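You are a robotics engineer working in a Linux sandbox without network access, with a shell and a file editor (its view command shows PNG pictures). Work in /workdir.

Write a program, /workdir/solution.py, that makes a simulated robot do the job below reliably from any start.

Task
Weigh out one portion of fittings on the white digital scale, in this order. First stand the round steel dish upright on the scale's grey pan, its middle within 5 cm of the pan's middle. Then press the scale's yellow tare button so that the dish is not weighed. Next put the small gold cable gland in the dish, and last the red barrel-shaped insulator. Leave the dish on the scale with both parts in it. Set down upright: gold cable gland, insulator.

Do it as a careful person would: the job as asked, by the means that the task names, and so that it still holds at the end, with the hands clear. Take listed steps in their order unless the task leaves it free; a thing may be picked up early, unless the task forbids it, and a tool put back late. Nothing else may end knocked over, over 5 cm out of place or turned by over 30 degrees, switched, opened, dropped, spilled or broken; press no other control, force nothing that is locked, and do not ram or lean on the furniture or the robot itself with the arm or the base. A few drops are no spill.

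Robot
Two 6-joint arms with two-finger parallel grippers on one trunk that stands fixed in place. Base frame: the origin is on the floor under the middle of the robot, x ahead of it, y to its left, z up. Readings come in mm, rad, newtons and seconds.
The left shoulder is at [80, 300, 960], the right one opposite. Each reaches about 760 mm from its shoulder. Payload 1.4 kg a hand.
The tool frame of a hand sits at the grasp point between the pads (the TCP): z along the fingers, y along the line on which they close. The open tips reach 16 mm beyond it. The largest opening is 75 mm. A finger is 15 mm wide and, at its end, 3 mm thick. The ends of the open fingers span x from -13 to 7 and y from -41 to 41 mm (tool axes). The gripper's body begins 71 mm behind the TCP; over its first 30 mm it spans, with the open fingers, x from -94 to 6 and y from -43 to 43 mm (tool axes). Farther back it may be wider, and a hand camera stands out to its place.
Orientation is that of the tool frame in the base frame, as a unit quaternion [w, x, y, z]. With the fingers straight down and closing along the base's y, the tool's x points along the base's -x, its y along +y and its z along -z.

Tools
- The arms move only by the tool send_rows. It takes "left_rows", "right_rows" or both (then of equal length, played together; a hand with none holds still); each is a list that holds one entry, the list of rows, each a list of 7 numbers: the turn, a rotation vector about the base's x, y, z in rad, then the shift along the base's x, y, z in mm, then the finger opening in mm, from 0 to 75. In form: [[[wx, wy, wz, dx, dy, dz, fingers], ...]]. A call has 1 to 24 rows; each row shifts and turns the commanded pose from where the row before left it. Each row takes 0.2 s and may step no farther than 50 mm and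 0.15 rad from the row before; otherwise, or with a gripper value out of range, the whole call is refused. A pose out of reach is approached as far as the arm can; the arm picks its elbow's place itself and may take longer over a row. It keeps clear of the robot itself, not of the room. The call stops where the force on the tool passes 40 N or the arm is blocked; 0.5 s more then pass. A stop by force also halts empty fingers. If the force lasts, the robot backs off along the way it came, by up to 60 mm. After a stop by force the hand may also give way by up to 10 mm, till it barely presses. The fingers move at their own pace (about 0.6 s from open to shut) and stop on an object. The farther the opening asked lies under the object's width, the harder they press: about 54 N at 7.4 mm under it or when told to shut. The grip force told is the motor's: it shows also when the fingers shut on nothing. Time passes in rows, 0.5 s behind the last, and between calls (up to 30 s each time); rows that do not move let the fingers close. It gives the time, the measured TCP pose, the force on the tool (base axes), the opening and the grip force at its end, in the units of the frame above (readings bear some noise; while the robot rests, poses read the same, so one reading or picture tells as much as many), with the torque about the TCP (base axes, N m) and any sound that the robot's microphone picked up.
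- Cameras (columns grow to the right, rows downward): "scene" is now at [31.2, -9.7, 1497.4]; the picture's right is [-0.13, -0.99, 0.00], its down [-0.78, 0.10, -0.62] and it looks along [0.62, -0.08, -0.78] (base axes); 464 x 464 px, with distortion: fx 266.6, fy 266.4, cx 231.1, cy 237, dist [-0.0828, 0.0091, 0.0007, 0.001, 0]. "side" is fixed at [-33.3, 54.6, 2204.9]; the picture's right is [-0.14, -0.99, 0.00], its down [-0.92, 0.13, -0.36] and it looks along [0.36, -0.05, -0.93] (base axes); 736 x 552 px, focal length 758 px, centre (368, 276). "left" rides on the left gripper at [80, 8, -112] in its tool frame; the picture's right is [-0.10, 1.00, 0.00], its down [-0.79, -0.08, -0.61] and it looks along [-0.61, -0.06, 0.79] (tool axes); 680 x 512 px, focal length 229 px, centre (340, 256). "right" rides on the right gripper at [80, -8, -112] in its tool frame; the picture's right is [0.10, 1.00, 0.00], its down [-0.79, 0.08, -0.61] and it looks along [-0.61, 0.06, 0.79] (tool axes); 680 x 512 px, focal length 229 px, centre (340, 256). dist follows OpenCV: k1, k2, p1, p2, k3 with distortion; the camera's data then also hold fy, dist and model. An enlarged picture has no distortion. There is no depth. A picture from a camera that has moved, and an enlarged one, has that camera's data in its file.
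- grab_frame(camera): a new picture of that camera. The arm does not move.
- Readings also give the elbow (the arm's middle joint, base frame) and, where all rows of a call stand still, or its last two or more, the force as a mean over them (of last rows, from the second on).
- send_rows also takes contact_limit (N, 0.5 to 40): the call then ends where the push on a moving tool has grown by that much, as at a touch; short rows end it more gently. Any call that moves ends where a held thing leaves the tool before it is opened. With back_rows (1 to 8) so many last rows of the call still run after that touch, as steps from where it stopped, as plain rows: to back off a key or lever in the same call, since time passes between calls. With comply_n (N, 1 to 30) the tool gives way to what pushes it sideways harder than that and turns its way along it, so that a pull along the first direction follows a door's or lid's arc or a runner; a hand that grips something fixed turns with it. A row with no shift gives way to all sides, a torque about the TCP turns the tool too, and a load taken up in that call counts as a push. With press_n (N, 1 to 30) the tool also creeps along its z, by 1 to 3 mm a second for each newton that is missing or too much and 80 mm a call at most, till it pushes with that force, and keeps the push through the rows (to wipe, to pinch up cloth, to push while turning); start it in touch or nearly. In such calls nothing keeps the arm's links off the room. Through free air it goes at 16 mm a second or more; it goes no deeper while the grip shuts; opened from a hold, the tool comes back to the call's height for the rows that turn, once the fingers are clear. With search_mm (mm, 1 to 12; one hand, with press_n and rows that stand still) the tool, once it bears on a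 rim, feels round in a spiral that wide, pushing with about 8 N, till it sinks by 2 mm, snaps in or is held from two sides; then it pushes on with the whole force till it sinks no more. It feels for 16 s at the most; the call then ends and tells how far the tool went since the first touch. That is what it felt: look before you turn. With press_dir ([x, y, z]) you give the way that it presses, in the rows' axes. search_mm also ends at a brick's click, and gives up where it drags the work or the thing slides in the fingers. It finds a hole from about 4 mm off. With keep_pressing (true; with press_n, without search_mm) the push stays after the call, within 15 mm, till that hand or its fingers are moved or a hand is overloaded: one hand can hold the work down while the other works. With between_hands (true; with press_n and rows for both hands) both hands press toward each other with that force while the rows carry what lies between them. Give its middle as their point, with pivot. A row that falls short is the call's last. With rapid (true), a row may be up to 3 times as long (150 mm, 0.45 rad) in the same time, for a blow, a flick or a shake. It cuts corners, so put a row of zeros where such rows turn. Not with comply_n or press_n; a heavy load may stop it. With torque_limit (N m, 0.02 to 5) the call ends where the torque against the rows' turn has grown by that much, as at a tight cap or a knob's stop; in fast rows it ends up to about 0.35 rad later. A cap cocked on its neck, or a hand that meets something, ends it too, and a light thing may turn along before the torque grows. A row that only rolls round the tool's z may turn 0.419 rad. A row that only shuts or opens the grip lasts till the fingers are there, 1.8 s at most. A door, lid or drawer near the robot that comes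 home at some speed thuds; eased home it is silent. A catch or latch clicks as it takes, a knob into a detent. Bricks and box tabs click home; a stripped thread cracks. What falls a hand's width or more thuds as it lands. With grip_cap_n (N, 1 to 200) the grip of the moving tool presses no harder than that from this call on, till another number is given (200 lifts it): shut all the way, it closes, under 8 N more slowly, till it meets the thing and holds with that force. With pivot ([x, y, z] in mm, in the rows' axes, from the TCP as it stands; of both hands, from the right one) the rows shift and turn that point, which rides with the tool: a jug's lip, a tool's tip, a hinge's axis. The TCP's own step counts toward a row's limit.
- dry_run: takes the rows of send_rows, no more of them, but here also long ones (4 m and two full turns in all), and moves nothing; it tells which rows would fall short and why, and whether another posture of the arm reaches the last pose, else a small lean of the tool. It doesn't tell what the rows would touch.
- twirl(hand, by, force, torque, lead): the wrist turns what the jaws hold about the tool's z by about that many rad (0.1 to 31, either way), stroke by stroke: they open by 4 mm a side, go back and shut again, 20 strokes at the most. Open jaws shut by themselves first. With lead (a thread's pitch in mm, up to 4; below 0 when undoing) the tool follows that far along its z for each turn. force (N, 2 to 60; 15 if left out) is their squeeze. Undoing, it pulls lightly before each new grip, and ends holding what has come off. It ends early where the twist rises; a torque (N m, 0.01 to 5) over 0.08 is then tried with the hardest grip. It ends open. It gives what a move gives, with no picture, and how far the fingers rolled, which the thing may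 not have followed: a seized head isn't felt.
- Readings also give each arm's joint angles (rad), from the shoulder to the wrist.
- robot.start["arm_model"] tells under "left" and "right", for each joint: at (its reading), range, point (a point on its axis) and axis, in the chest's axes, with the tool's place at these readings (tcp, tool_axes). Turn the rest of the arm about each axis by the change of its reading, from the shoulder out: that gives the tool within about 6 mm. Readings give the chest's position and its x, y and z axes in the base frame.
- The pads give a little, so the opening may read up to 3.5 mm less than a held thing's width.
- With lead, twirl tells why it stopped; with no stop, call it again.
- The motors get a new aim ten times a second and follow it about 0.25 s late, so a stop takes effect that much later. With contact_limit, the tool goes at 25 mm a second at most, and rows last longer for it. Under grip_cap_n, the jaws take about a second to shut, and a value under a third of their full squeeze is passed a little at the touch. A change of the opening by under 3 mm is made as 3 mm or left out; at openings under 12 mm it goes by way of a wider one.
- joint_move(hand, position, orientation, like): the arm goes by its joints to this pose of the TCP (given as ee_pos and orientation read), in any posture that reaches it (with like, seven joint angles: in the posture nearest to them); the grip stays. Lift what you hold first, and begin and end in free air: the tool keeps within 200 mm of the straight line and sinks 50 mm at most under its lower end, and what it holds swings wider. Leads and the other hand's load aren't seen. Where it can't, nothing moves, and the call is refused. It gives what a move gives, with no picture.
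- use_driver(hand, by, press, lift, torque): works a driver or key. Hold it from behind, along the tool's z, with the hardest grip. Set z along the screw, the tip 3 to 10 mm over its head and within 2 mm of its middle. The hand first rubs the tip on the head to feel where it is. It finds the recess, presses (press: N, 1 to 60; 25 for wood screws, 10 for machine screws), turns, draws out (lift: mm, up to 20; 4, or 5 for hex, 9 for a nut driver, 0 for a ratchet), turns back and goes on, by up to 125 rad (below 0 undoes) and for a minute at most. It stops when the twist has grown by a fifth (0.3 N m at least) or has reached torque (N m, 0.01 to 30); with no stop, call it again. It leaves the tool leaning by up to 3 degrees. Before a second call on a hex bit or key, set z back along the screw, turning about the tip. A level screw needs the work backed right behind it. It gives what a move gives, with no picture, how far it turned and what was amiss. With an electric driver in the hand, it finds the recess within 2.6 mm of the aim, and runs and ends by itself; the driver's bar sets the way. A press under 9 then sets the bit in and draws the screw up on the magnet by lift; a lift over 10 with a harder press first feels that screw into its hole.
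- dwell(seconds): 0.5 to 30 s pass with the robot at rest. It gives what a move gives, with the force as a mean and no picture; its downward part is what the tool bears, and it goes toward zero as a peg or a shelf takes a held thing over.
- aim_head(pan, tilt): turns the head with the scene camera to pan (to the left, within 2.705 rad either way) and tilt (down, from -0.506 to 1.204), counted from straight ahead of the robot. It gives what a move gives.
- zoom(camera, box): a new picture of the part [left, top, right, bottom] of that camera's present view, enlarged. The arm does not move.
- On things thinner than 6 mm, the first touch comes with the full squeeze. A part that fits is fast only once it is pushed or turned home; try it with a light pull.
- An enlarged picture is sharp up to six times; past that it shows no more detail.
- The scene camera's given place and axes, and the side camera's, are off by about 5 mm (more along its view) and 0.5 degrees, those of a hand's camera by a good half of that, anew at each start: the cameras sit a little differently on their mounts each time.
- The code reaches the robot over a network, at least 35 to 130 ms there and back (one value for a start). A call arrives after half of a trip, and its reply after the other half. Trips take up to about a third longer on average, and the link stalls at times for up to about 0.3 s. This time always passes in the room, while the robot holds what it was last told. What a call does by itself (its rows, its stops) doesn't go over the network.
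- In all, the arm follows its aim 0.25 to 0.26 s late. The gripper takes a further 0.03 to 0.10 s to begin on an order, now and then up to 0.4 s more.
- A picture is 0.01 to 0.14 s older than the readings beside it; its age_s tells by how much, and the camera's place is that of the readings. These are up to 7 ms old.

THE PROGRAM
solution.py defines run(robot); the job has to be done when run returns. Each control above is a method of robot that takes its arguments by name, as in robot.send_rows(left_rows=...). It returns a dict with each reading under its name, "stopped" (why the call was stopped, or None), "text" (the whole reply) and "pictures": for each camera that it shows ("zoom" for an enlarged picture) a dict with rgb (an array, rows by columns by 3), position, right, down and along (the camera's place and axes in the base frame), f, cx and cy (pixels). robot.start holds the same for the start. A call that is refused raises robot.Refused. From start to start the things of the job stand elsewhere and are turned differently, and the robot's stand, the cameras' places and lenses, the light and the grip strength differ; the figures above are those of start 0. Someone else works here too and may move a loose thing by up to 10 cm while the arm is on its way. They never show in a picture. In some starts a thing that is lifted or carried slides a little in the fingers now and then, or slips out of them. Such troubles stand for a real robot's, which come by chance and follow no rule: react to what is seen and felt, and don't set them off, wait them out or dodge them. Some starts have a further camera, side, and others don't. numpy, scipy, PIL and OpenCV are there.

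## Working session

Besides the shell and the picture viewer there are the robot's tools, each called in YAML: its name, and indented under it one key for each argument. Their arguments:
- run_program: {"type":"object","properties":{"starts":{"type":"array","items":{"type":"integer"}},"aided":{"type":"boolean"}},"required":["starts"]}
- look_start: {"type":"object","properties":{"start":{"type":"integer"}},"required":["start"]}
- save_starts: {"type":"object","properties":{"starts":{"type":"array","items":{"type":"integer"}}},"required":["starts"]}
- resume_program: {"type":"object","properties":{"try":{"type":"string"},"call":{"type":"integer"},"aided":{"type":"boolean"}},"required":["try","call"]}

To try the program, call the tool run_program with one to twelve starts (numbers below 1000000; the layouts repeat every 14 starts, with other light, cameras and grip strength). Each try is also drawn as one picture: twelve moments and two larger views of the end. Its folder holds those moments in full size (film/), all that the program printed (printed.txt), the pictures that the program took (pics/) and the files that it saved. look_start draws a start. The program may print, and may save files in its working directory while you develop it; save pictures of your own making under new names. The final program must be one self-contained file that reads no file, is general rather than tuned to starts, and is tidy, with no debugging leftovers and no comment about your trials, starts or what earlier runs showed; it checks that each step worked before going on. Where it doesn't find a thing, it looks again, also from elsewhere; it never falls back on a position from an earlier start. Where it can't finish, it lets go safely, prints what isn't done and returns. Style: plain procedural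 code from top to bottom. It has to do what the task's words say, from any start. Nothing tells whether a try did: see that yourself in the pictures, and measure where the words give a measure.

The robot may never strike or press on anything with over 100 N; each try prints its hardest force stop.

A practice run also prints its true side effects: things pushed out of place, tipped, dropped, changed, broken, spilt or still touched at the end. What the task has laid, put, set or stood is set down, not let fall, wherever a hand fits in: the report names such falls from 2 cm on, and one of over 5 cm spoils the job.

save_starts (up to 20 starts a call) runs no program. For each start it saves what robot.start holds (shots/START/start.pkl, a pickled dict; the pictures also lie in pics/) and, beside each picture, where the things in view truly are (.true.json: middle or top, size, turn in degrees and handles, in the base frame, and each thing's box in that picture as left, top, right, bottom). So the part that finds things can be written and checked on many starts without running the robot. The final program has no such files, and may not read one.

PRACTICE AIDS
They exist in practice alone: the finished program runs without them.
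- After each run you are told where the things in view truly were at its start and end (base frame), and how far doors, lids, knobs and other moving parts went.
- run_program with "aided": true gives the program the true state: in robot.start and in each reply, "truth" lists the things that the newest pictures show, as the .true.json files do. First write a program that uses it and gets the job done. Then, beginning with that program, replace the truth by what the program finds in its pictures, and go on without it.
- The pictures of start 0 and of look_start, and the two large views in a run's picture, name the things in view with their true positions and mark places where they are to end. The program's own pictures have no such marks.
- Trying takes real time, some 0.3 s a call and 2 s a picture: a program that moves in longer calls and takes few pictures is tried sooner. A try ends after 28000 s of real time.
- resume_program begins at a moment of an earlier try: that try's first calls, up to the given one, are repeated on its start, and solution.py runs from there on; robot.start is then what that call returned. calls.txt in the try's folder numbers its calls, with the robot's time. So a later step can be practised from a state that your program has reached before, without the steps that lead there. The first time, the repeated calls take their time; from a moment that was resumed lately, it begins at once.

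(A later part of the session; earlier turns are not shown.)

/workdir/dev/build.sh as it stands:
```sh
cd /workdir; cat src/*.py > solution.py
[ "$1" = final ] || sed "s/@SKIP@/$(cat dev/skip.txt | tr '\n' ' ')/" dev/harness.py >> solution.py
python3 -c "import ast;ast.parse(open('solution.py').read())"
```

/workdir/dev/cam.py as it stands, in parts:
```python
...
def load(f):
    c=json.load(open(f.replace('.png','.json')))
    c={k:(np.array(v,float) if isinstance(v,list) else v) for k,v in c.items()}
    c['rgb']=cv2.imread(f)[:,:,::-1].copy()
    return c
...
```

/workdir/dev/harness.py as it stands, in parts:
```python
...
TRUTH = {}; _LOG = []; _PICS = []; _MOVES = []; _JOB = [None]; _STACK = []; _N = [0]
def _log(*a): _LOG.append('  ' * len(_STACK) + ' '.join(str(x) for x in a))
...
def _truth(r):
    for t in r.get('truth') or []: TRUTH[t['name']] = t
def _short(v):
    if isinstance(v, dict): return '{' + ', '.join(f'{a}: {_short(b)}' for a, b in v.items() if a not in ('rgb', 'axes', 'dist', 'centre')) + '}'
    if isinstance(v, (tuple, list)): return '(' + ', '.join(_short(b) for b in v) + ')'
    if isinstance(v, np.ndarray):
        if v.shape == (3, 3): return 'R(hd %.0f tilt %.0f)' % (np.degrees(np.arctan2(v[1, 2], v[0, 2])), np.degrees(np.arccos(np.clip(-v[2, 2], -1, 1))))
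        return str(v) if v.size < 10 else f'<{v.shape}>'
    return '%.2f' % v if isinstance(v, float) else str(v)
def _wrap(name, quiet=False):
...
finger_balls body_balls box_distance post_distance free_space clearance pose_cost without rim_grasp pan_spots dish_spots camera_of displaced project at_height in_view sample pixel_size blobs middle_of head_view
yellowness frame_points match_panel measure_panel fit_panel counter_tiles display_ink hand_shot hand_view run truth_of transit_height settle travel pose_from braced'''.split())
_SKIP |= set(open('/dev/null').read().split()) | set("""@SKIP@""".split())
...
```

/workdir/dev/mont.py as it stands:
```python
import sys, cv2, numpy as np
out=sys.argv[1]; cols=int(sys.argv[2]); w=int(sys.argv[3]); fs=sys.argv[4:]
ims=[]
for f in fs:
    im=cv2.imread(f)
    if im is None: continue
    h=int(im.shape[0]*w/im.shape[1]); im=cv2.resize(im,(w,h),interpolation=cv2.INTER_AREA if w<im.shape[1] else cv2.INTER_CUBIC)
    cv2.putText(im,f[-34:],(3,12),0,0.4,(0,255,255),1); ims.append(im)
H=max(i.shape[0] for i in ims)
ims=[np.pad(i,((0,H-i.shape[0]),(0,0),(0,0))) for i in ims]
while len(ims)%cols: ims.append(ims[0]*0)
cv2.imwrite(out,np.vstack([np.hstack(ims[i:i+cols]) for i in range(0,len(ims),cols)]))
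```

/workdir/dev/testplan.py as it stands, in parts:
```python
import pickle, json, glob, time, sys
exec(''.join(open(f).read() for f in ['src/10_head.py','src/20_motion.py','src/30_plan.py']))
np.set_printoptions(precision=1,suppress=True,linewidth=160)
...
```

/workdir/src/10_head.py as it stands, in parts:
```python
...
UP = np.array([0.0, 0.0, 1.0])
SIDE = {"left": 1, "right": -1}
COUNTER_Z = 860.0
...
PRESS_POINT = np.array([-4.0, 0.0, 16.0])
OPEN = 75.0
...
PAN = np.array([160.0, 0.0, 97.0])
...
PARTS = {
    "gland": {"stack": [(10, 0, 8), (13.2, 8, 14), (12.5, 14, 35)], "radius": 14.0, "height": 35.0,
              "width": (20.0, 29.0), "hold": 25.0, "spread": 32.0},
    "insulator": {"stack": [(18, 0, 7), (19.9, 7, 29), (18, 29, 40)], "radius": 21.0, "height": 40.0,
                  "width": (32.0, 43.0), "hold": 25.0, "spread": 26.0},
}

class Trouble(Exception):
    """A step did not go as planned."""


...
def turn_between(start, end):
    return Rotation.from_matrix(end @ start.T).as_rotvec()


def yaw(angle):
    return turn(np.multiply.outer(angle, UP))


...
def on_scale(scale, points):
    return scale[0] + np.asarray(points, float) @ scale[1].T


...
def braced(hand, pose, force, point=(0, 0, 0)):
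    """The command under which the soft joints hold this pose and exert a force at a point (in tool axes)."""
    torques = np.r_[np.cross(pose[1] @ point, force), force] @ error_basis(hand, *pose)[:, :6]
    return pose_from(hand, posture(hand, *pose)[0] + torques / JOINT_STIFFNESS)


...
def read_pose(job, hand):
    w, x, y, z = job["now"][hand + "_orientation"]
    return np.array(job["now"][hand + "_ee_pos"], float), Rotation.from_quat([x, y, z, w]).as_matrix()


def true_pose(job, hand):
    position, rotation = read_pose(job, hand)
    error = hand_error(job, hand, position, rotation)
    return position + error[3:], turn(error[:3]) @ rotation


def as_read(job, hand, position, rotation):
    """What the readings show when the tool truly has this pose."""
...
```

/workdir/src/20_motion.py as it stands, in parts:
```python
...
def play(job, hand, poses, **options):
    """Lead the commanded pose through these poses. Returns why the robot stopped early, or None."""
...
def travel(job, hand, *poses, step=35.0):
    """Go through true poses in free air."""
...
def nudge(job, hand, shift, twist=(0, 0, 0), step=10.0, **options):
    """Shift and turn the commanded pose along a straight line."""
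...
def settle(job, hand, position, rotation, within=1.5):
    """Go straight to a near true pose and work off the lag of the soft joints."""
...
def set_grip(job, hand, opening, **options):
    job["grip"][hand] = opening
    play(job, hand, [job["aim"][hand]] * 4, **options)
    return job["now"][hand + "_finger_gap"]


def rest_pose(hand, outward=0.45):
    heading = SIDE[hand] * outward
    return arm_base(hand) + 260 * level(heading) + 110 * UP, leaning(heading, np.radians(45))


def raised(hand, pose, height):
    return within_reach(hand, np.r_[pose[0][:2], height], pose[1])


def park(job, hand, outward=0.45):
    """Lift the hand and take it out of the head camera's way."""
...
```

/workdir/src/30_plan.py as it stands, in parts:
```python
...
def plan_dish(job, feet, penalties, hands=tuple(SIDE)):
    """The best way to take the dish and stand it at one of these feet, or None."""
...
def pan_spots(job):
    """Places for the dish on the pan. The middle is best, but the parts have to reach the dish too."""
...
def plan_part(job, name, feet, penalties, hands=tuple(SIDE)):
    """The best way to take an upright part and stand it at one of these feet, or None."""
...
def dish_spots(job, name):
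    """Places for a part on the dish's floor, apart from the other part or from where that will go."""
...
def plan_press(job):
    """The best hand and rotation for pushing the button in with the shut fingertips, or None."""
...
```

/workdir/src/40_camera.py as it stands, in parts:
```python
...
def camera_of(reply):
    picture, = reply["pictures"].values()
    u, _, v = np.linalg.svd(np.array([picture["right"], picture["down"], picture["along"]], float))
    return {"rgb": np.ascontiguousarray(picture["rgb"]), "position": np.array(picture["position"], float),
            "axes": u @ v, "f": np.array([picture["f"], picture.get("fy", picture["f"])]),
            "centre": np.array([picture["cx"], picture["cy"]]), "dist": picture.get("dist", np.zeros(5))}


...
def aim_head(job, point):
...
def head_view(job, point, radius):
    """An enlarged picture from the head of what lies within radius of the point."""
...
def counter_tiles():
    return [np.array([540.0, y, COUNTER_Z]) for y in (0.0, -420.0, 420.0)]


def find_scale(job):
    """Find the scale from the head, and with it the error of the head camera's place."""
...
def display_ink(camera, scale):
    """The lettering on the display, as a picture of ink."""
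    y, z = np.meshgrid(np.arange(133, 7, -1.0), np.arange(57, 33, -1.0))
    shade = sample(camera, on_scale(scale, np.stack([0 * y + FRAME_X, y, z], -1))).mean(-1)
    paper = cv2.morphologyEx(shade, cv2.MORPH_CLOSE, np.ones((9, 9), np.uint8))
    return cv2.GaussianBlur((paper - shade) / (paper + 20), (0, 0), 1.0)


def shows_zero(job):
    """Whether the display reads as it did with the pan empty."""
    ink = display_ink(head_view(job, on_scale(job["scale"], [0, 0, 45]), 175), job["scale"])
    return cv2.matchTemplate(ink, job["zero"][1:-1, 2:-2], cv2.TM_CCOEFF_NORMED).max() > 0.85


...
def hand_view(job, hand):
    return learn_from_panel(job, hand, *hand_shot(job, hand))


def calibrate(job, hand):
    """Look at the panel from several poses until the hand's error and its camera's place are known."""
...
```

View /workdir/runs/006_start1/film.png

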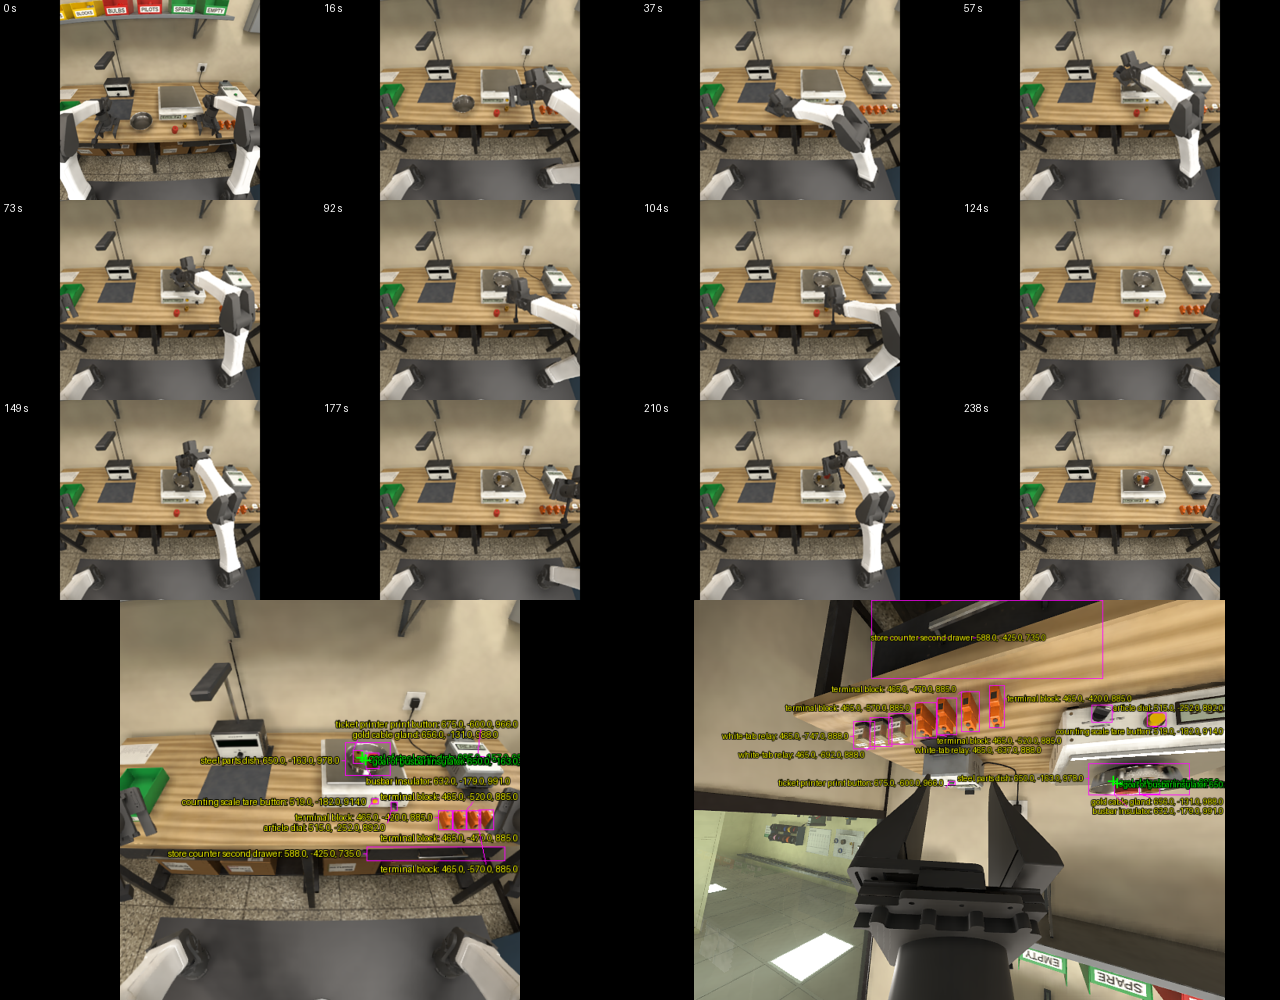

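```bash
cd /workdir && export OMP_NUM_THREADS=1 OPENBLAS_NUM_THREADS=1 && tail -1 runs/006_start1/log.txt && cat > dev/runpics.py <<'EOF'
import pickle,sys,glob,cv2,os,json
exec(''.join(open(f).read() for f in sorted(glob.glob('/workdir/src/*.py'))))
np.set_printoptions(precision=1,suppress=True,linewidth=200)
def pics(run):
    """list of records with .camera (with rgb) and .file"""
    P=pickle.load(open(run+'/pics.pkl','rb'))
    files=sorted(f for f in glob.glob(run+'/pics/*.png') if not os.path.basename(f).startswith('000'))
    assert len(files)>=len(P),(len(files),len(P))
    files=files[len(files)-len(P):]
    for p,f in zip(P,files): p['file']=f
    return P
def cam_of(p):
    (k,d),=p['reply']['pictures'].items()
    return camera_of({'pictures':{k:dict(d,rgb=cv2.imread(p['file'])[:,:,::-1])}})
if __name__=='__main__':
    for p in pics(sys.argv[1]):
        if len(sys.argv)<3 or sys.argv[2] in ' '.join(p['stack']): print(p['n'],os.path.basename(p['file']),p['stack'][-2:],p['args'].get('box',''))
EOF
python3 dev/runpics.py runs/006_start1 | grep -E "zoom|closely"
```

```text
real 378 s
5 006_zoom.png ['find_scale'] [146, 153, 316, 323]
6 007_zoom.png ['find_scale'] [226, 174, 345, 293]
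7 008_zoom.png ['survey'] [146, 153, 316, 323]
8 009_zoom.png ['survey'] [280, 153, 450, 323]
9 010_zoom.png ['survey'] [12, 153, 182, 323]
10 011_zoom.png ['survey'] [156, 202, 233, 280]
11 012_zoom.png ['survey'] [255, 211, 332, 288]
12 013_zoom.png ['survey'] [232, 221, 309, 298]
25 029_right.png ['stand_dish', 'look_closely:right:dish'] 
70 083_zoom.png ['stand_dish', 'survey'] [146, 153, 316, 323]
71 084_zoom.png ['stand_dish', 'survey'] [280, 153, 450, 323]
72 085_zoom.png ['stand_dish', 'survey'] [12, 153, 182, 323]
73 086_zoom.png ['stand_dish', 'survey'] [247, 145, 324, 222]
74 087_zoom.png ['stand_dish', 'shows_zero'] [225, 170, 346, 290]
116 135_zoom.png ['tare', 'shows_zero'] [225, 170, 346, 290]
117 136_zoom.png ['put_part:gland', 'survey'] [146, 153, 316, 323]
118 137_zoom.png ['put_part:gland', 'survey'] [280, 153, 450, 323]
119 138_zoom.png ['put_part:gland', 'survey'] [12, 153, 182, 323]
120 139_zoom.png ['put_part:gland', 'survey'] [255, 211, 332, 288]
124 144_right.png ['put_part:gland', 'look_closely:right:gland'] 
167 192_zoom.png ['put_part:gland', 'survey'] [146, 153, 316, 323]
168 193_zoom.png ['put_part:gland', 'survey'] [280, 153, 450, 323]
169 194_zoom.png ['put_part:gland', 'survey'] [12, 153, 182, 323]
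170 195_zoom.png ['put_part:gland', 'survey'] [247, 145, 324, 222]
171 196_zoom.png ['put_part:gland', 'survey'] [237, 140, 314, 217]
172 197_zoom.png ['put_part:gland', 'shows_zero'] [225, 170, 346, 290]
173 198_zoom.png ['put_part:insulator', 'survey'] [146, 153, 316, 323]
174 199_zoom.png ['put_part:insulator', 'survey'] [280, 153, 450, 323]
175 200_zoom.png ['put_part:insulator', 'survey'] [12, 153, 182, 323]
176 201_zoom.png ['put_part:insulator', 'survey'] [232, 221, 309, 298]
180 206_right.png ['put_part:insulator', 'look_closely:right:insulator'] 
225 255_zoom.png ['put_part:insulator', 'survey'] [146, 153, 316, 323]
226 256_zoom.png ['put_part:insulator', 'survey'] [280, 153, 450, 323]
227 257_zoom.png ['put_part:insulator', 'survey'] [12, 153, 182, 323]
228 258_zoom.png ['put_part:insulator', 'survey'] [247, 145, 324, 222]
229 259_zoom.png ['put_part:insulator', 'survey'] [254, 145, 331, 222]
230 260_zoom.png ['put_part:insulator', 'shows_zero'] [225, 170, 346, 290]
```

```bash
cd /workdir && P=runs/006_start1/pics; python3 dev/mont.py dev/m1.png 4 450 $P/008_zoom.png $P/011_zoom.png $P/012_zoom.png $P/086_zoom.png $P/087_zoom.png $P/135_zoom.png $P/197_zoom.png $P/260_zoom.png $P/195_zoom.png $P/258_zoom.png $P/255_zoom.png $P/013_zoom.png; python3 dev/runpics.py runs/006_start1 put_part | grep right | awk '{print $2}' | tr '\n' ' '; python3 dev/mont.py dev/m2.png 3 600 $(python3 dev/runpics.py runs/006_start1 put_part | grep right | awk -v P=$P '{print P"/"$2}' | sed -n '1p;3p;5p;6p;7p;11p;16p;17p;20p')
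```

```text
144_right.png 147_right.png 151_right.png 154_right.png 157_right.png 161_right.png 168_right.png 174_right.png 184_right.png 187_right.png 206_right.png 209_right.png 217_right.png 221_right.png 224_right.png 229_right.png 233_right.png 237_right.png 247_right.png 250_right.png 
```

View /workdir/dev/m1.png

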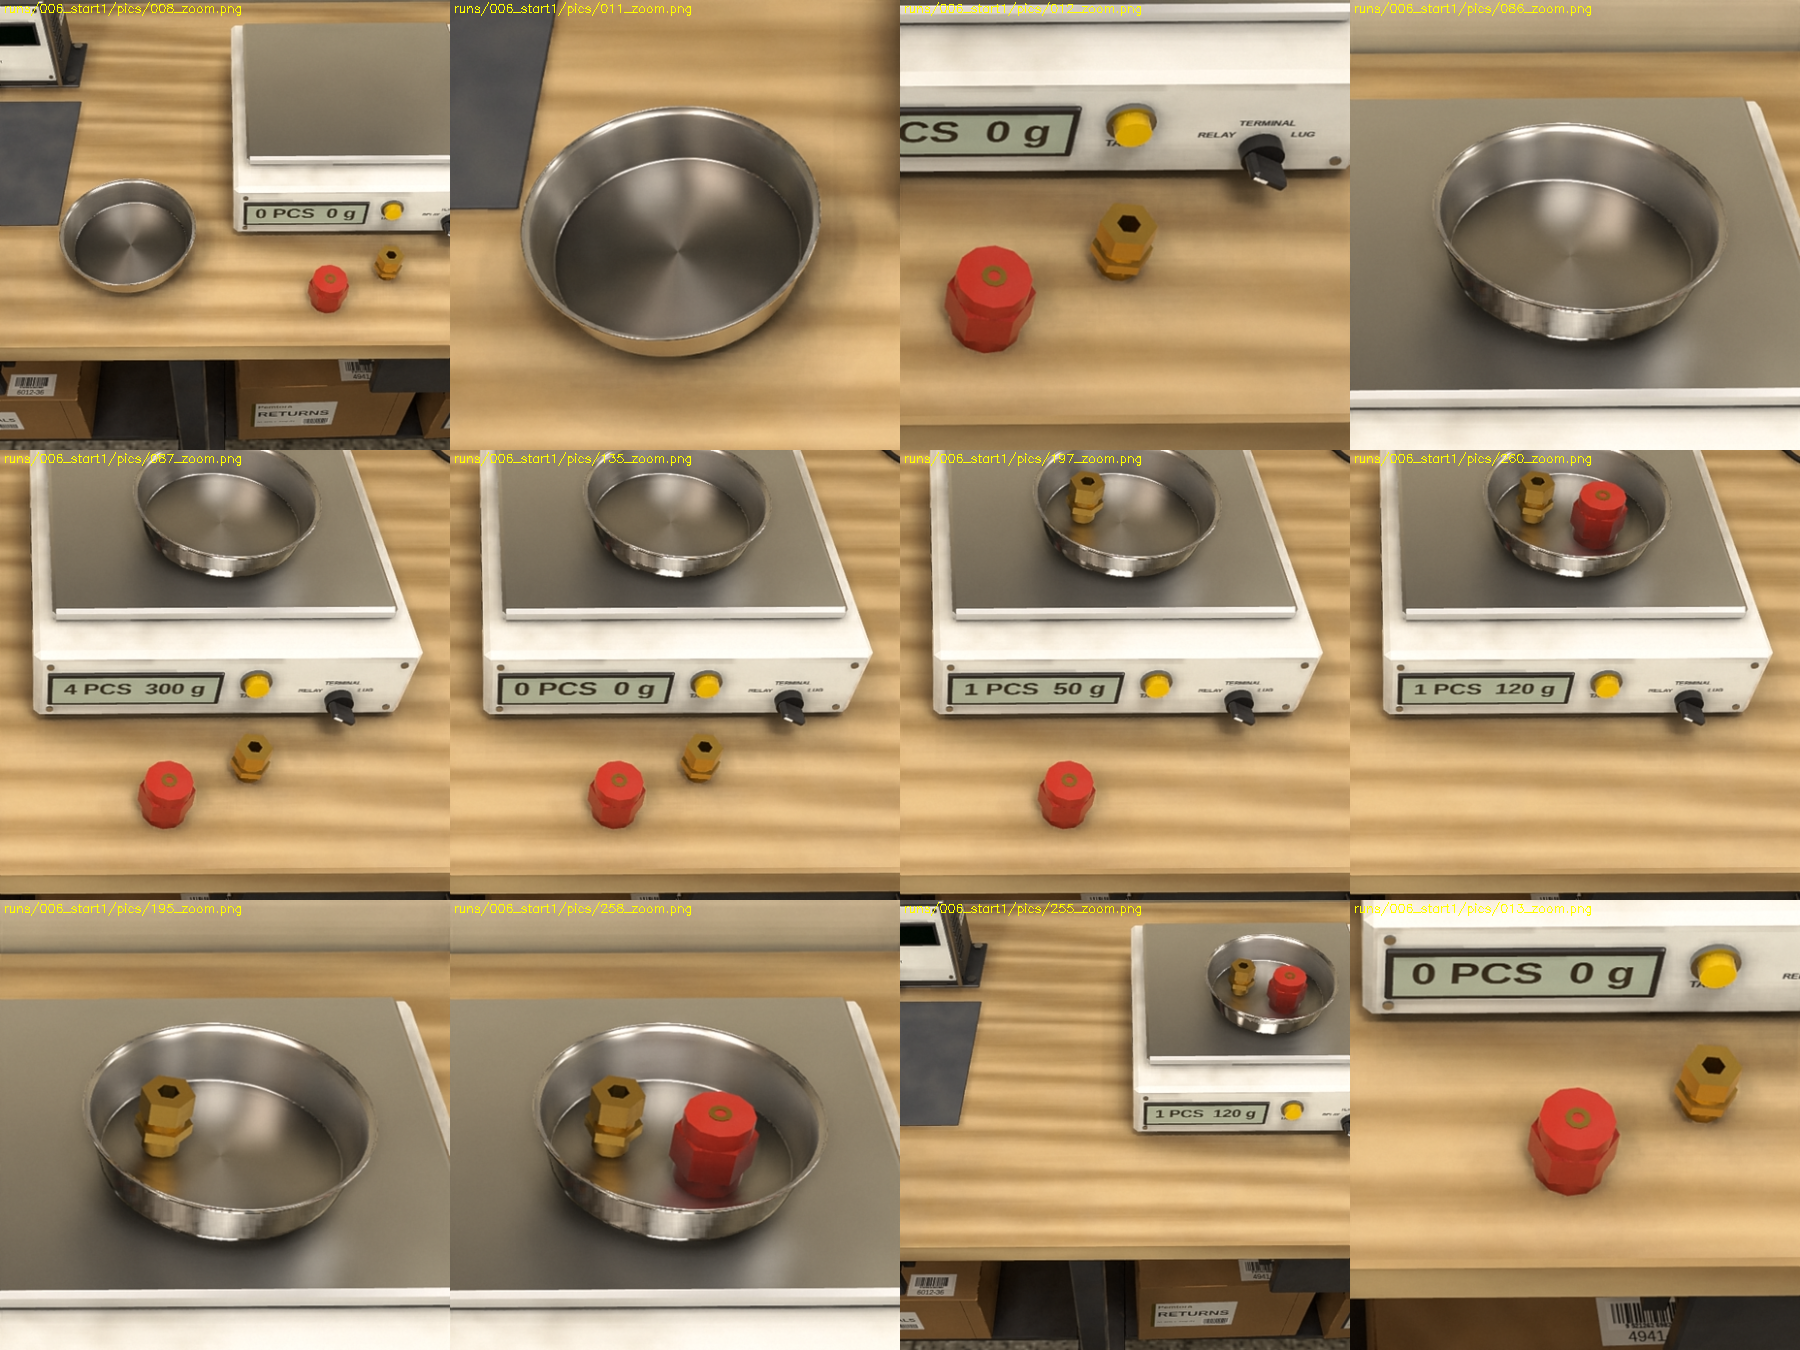

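View /workdir/dev/m2.png

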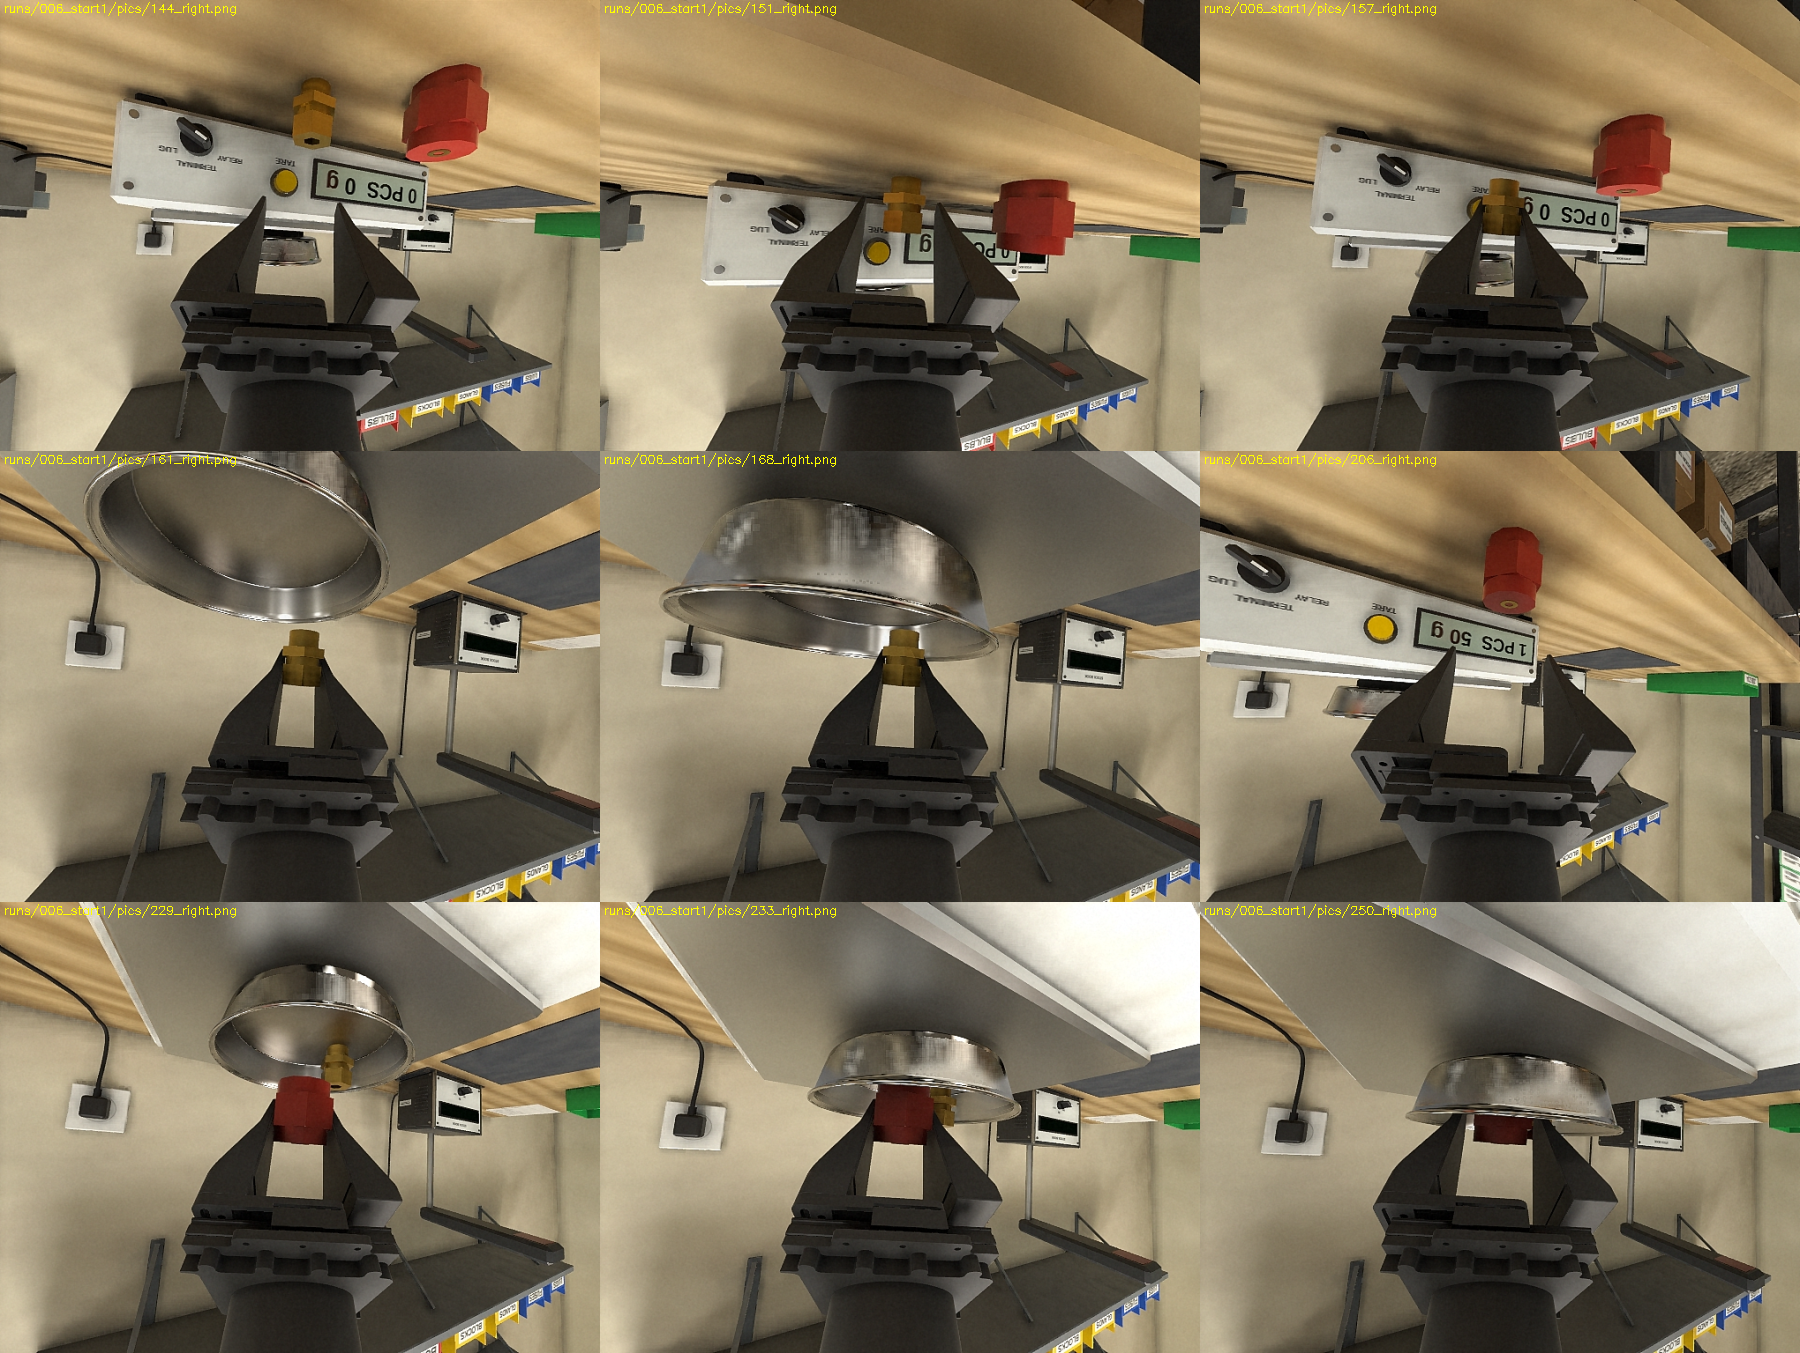

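```bash
cd /workdir && export OMP_NUM_THREADS=1 OPENBLAS_NUM_THREADS=1 && cat > src/50_stub.py <<'EOF'

_KEY = {'dish': 'steel parts dish', 'gland': 'gold cable gland', 'insulator': 'busbar insulator'}
def truth_of(job, name):
    T = TRUTH
    S = np.array(T['counting scale pan']['top']) - PAN
    return on_scale(job['scale'], np.r_[T[_KEY[name]]['centre'][:2], T[_KEY[name]]['foot_top_z'][0]] - S)

def survey(job, names):
    for tile in counter_tiles()[:3 if len(names) == 3 else 1]: head_view(job, tile, 260)
    for name in names:
        job['things'][name] = truth_of(job, name)
        head_view(job, job['things'][name] + 20 * UP, 110 if name == 'dish' else 60)
        if TRUTH[_KEY[name]]['tilt'] > 10: raise SystemError(name + ' is tipped')

def look_closely(job, hand, name):
    hand_view(job, hand)
    foot = truth_of(job, name)
    moved = np.linalg.norm(foot - job['things'][name])
    job['things'][name] = foot
    if moved > 12: raise Trouble(f"the {name} is no longer where it was")
EOF
cat > src/60_steps.py <<'EOF'


# ---------------------------------------------------------------- taking and setting down

def hover(job, hand, pose, step=35.0):
    """Rise, cross above everything and come down to this pose."""
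    here = true_pose(job, hand)
    travel(job, hand, raised(hand, here, max(here[0][2], TRANSIT_Z)), raised(hand, pose, TRANSIT_Z), pose, step=step)


def relax(job, hand):
    """Take the spring out of the joints by commanding the pose that the tool has."""
    position, rotation = read_pose(job, hand)
    nudge(job, hand, position - job["aim"][hand][0], turn_between(job["aim"][hand][1], rotation))


def check_hold(job, hand, name):
    least, most = WIDTHS[name]
    if not least < job["now"][hand + "_finger_gap"] < most:
        raise Trouble(f"the {name} is not in the {hand} hand")


def take(job, name, plan):
    hand, rotation = plan["hand"], plan["rotation"]
    calibrate(job, hand)
    job["grip"][hand] = plan["opening"]
    hover(job, hand, (job["things"][name] + plan["offset"] + 60 * UP, rotation))
    look_closely(job, hand, name)
    settle(job, hand, job["things"][name] + plan["offset"] + 30 * plan["way"], rotation, 3.5)
    look_closely(job, hand, name)
    grasp = job["things"][name] + plan["offset"]
    settle(job, hand, grasp, rotation)
    hand_view(job, hand)
    set_grip(job, hand, 0)
    check_hold(job, hand, name)
    job["load"][hand] = WEIGHTS[name] * UP, rotation.T @ (18 * UP - plan["offset"])
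    travel(job, hand, (grasp + 45 * UP, rotation), step=12)
    hand_view(job, hand)
    check_hold(job, hand, name)


def set_down(job, name, plan):
    hand, rotation = plan["hand"], plan["put_rotation"]
    to_put = rotation @ plan["rotation"].T
    position = plan["foot"] + to_put @ plan["offset"]
    hover(job, hand, raised(hand, (position, rotation), TRANSIT_Z), step=22)
    hand_view(job, hand)
    check_hold(job, hand, name)
    travel(job, hand, (position + 22 * UP, rotation), step=12)
    settle(job, hand, position + 10 * UP, rotation, 3)
    hand_view(job, hand)
    check_hold(job, hand, name)
    settle(job, hand, position + 4 * UP, rotation, 2)
    weight, centre = job["load"][hand]
    low = as_read(job, hand, position - UP, rotation)
    play(job, hand, [braced(hand, low, force * UP, centre) for force in np.linspace(weight[2], -2.0, 10)])
    job["load"][hand] = NO_LOAD
    relax(job, hand)
    hand_view(job, hand)
    set_grip(job, hand, job["now"][hand + "_finger_gap"] + 14)
    travel(job, hand, (position + 35 * to_put @ plan["way"], rotation), step=10)
    park(job, hand)


def stand_dish(job):
    survey(job, ['dish'])
    plan = plan_dish(job, *pan_spots(job))
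    plan.update(opening=30.0, way=plan['up_wall'], put_rotation=yaw(plan['swing']) @ plan['rotation'])
    take(job, 'dish', plan)
    set_down(job, 'dish', plan)
    survey(job, ['dish'])
    if shows_zero(job): raise Trouble('zero')


def tare(job):
    plan = plan_press(job)
    hand, rotation = plan['hand'], plan['rotation']
    calibrate(job, hand)
    inward = job['scale'][1][:, 0]
    job['grip'][hand] = 0
    near = plan['position'] - 18 * inward
    hover(job, hand, (near + 45 * UP, rotation))
    hand_view(job, hand)
    settle(job, hand, near, rotation, 3)
    hand_view(job, hand)
    settle(job, hand, plan['position'] - 7 * inward, rotation)
    pose = as_read(job, hand, plan['position'] + 2 * inward, rotation)
    for force in (3, 6, 9, 12, 16, 20, 25):
        play(job, hand, [braced(hand, pose, force * inward, PRESS_POINT)])
        if 'click' in str(job['now'].get('heard')): break
    play(job, hand, [braced(hand, pose, f * inward, PRESS_POINT) for f in np.linspace(force, 0, 4)])
    nudge(job, hand, -20 * inward)
    park(job, hand)
    if not shows_zero(job): raise Trouble('not zero')


def put_part(job, name):
    survey(job, [name])
    plan = plan_part(job, name, *dish_spots(job, name))
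    plan.update(offset=PARTS[name]['hold'] * UP, way=UP)
    take(job, name, plan)
    set_down(job, name, plan)
    survey(job, ['dish', name])


def recover(job):
    for hand in SIDE:
        job['load'][hand] = NO_LOAD
        if np.linalg.norm(true_pose(job, hand)[0] - rest_pose(hand)[0]) > 25: hand_view(job, hand)
        park(job, hand)


def run(robot):
    job = {"robot": robot, "now": robot.start, "views": {hand: [] for hand in SIDE}, "mount": {},
           "grip": {hand: OPEN for hand in SIDE}, "things": {}, "clutter": None, "load": {hand: NO_LOAD for hand in SIDE}}
    job["aim"] = {hand: read_pose(job, hand) for hand in SIDE}
    for hand in SIDE:
        park(job, hand)
    aim_head(job, np.array([520.0, 0.0, COUNTER_Z]))
    camera = find_scale(job)
    job['zero'] = display_ink(camera, job['scale'])
    survey(job, ['dish', 'gland', 'insulator'])
    for step, *what in ((stand_dish,), (tare,), (put_part, 'gland'), (put_part, 'insulator')):
        for attempt in range(3):
            try:
                step(job, *what)
                break
            except Trouble as trouble:
                print(trouble)
                recover(job)
        else:
            return
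EOF
python3 - <<'EOF'
s=open('src/10_head.py').read()
s=s.replace('''

class Trouble''','''WEIGHTS = {"dish": 3.2, "gland": 0.8, "insulator": 1.0}
WIDTHS = {"dish": (1.0, 8.0), "gland": (17.0, 30.0), "insulator": (30.0, 44.0)}
NO_LOAD = np.zeros(3), np.zeros(3)
TRANSIT_Z = COUNTER_Z + 192


class Trouble''',1)
open('src/10_head.py','w').write(s)
s=open('dev/harness.py').read()
s=s.replace('''    for t in r.get('truth') or []: TRUTH[t['name']] = t
''','''    for t in r.get('truth') or []:
        old = TRUTH.get(t['name']); TRUTH[t['name']] = t
        if t['name'] in ('steel parts dish', 'gold cable gland', 'busbar insulator') and old and (np.abs(np.subtract(old['centre'], t['centre'])).max() > 1.5 or abs(old['tilt'] - t['tilt']) > 1):
            job = _JOB[0]; S = np.array(TRUTH['counting scale pan']['top']) - PAN
            c = on_scale(job['scale'], np.array(t['centre']) - S) if 'scale' in job else t['centre']
            near = min((true_pose(job, h)[0] for h in SIDE), key=lambda p: np.linalg.norm(p - c))
            _log('@@', t['name'], c, 'tilt', t['tilt'], 'yaw', t['yaw'], 'moved', np.subtract(t['centre'], old['centre']), 'from tcp', c - near)
''')
s=s.replace("pose_from braced","pose_from braced hover relax check_hold set_grip")
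open('dev/harness.py','w').write(s)
EOF
bash dev/build.sh
```

```text
(no output)
```

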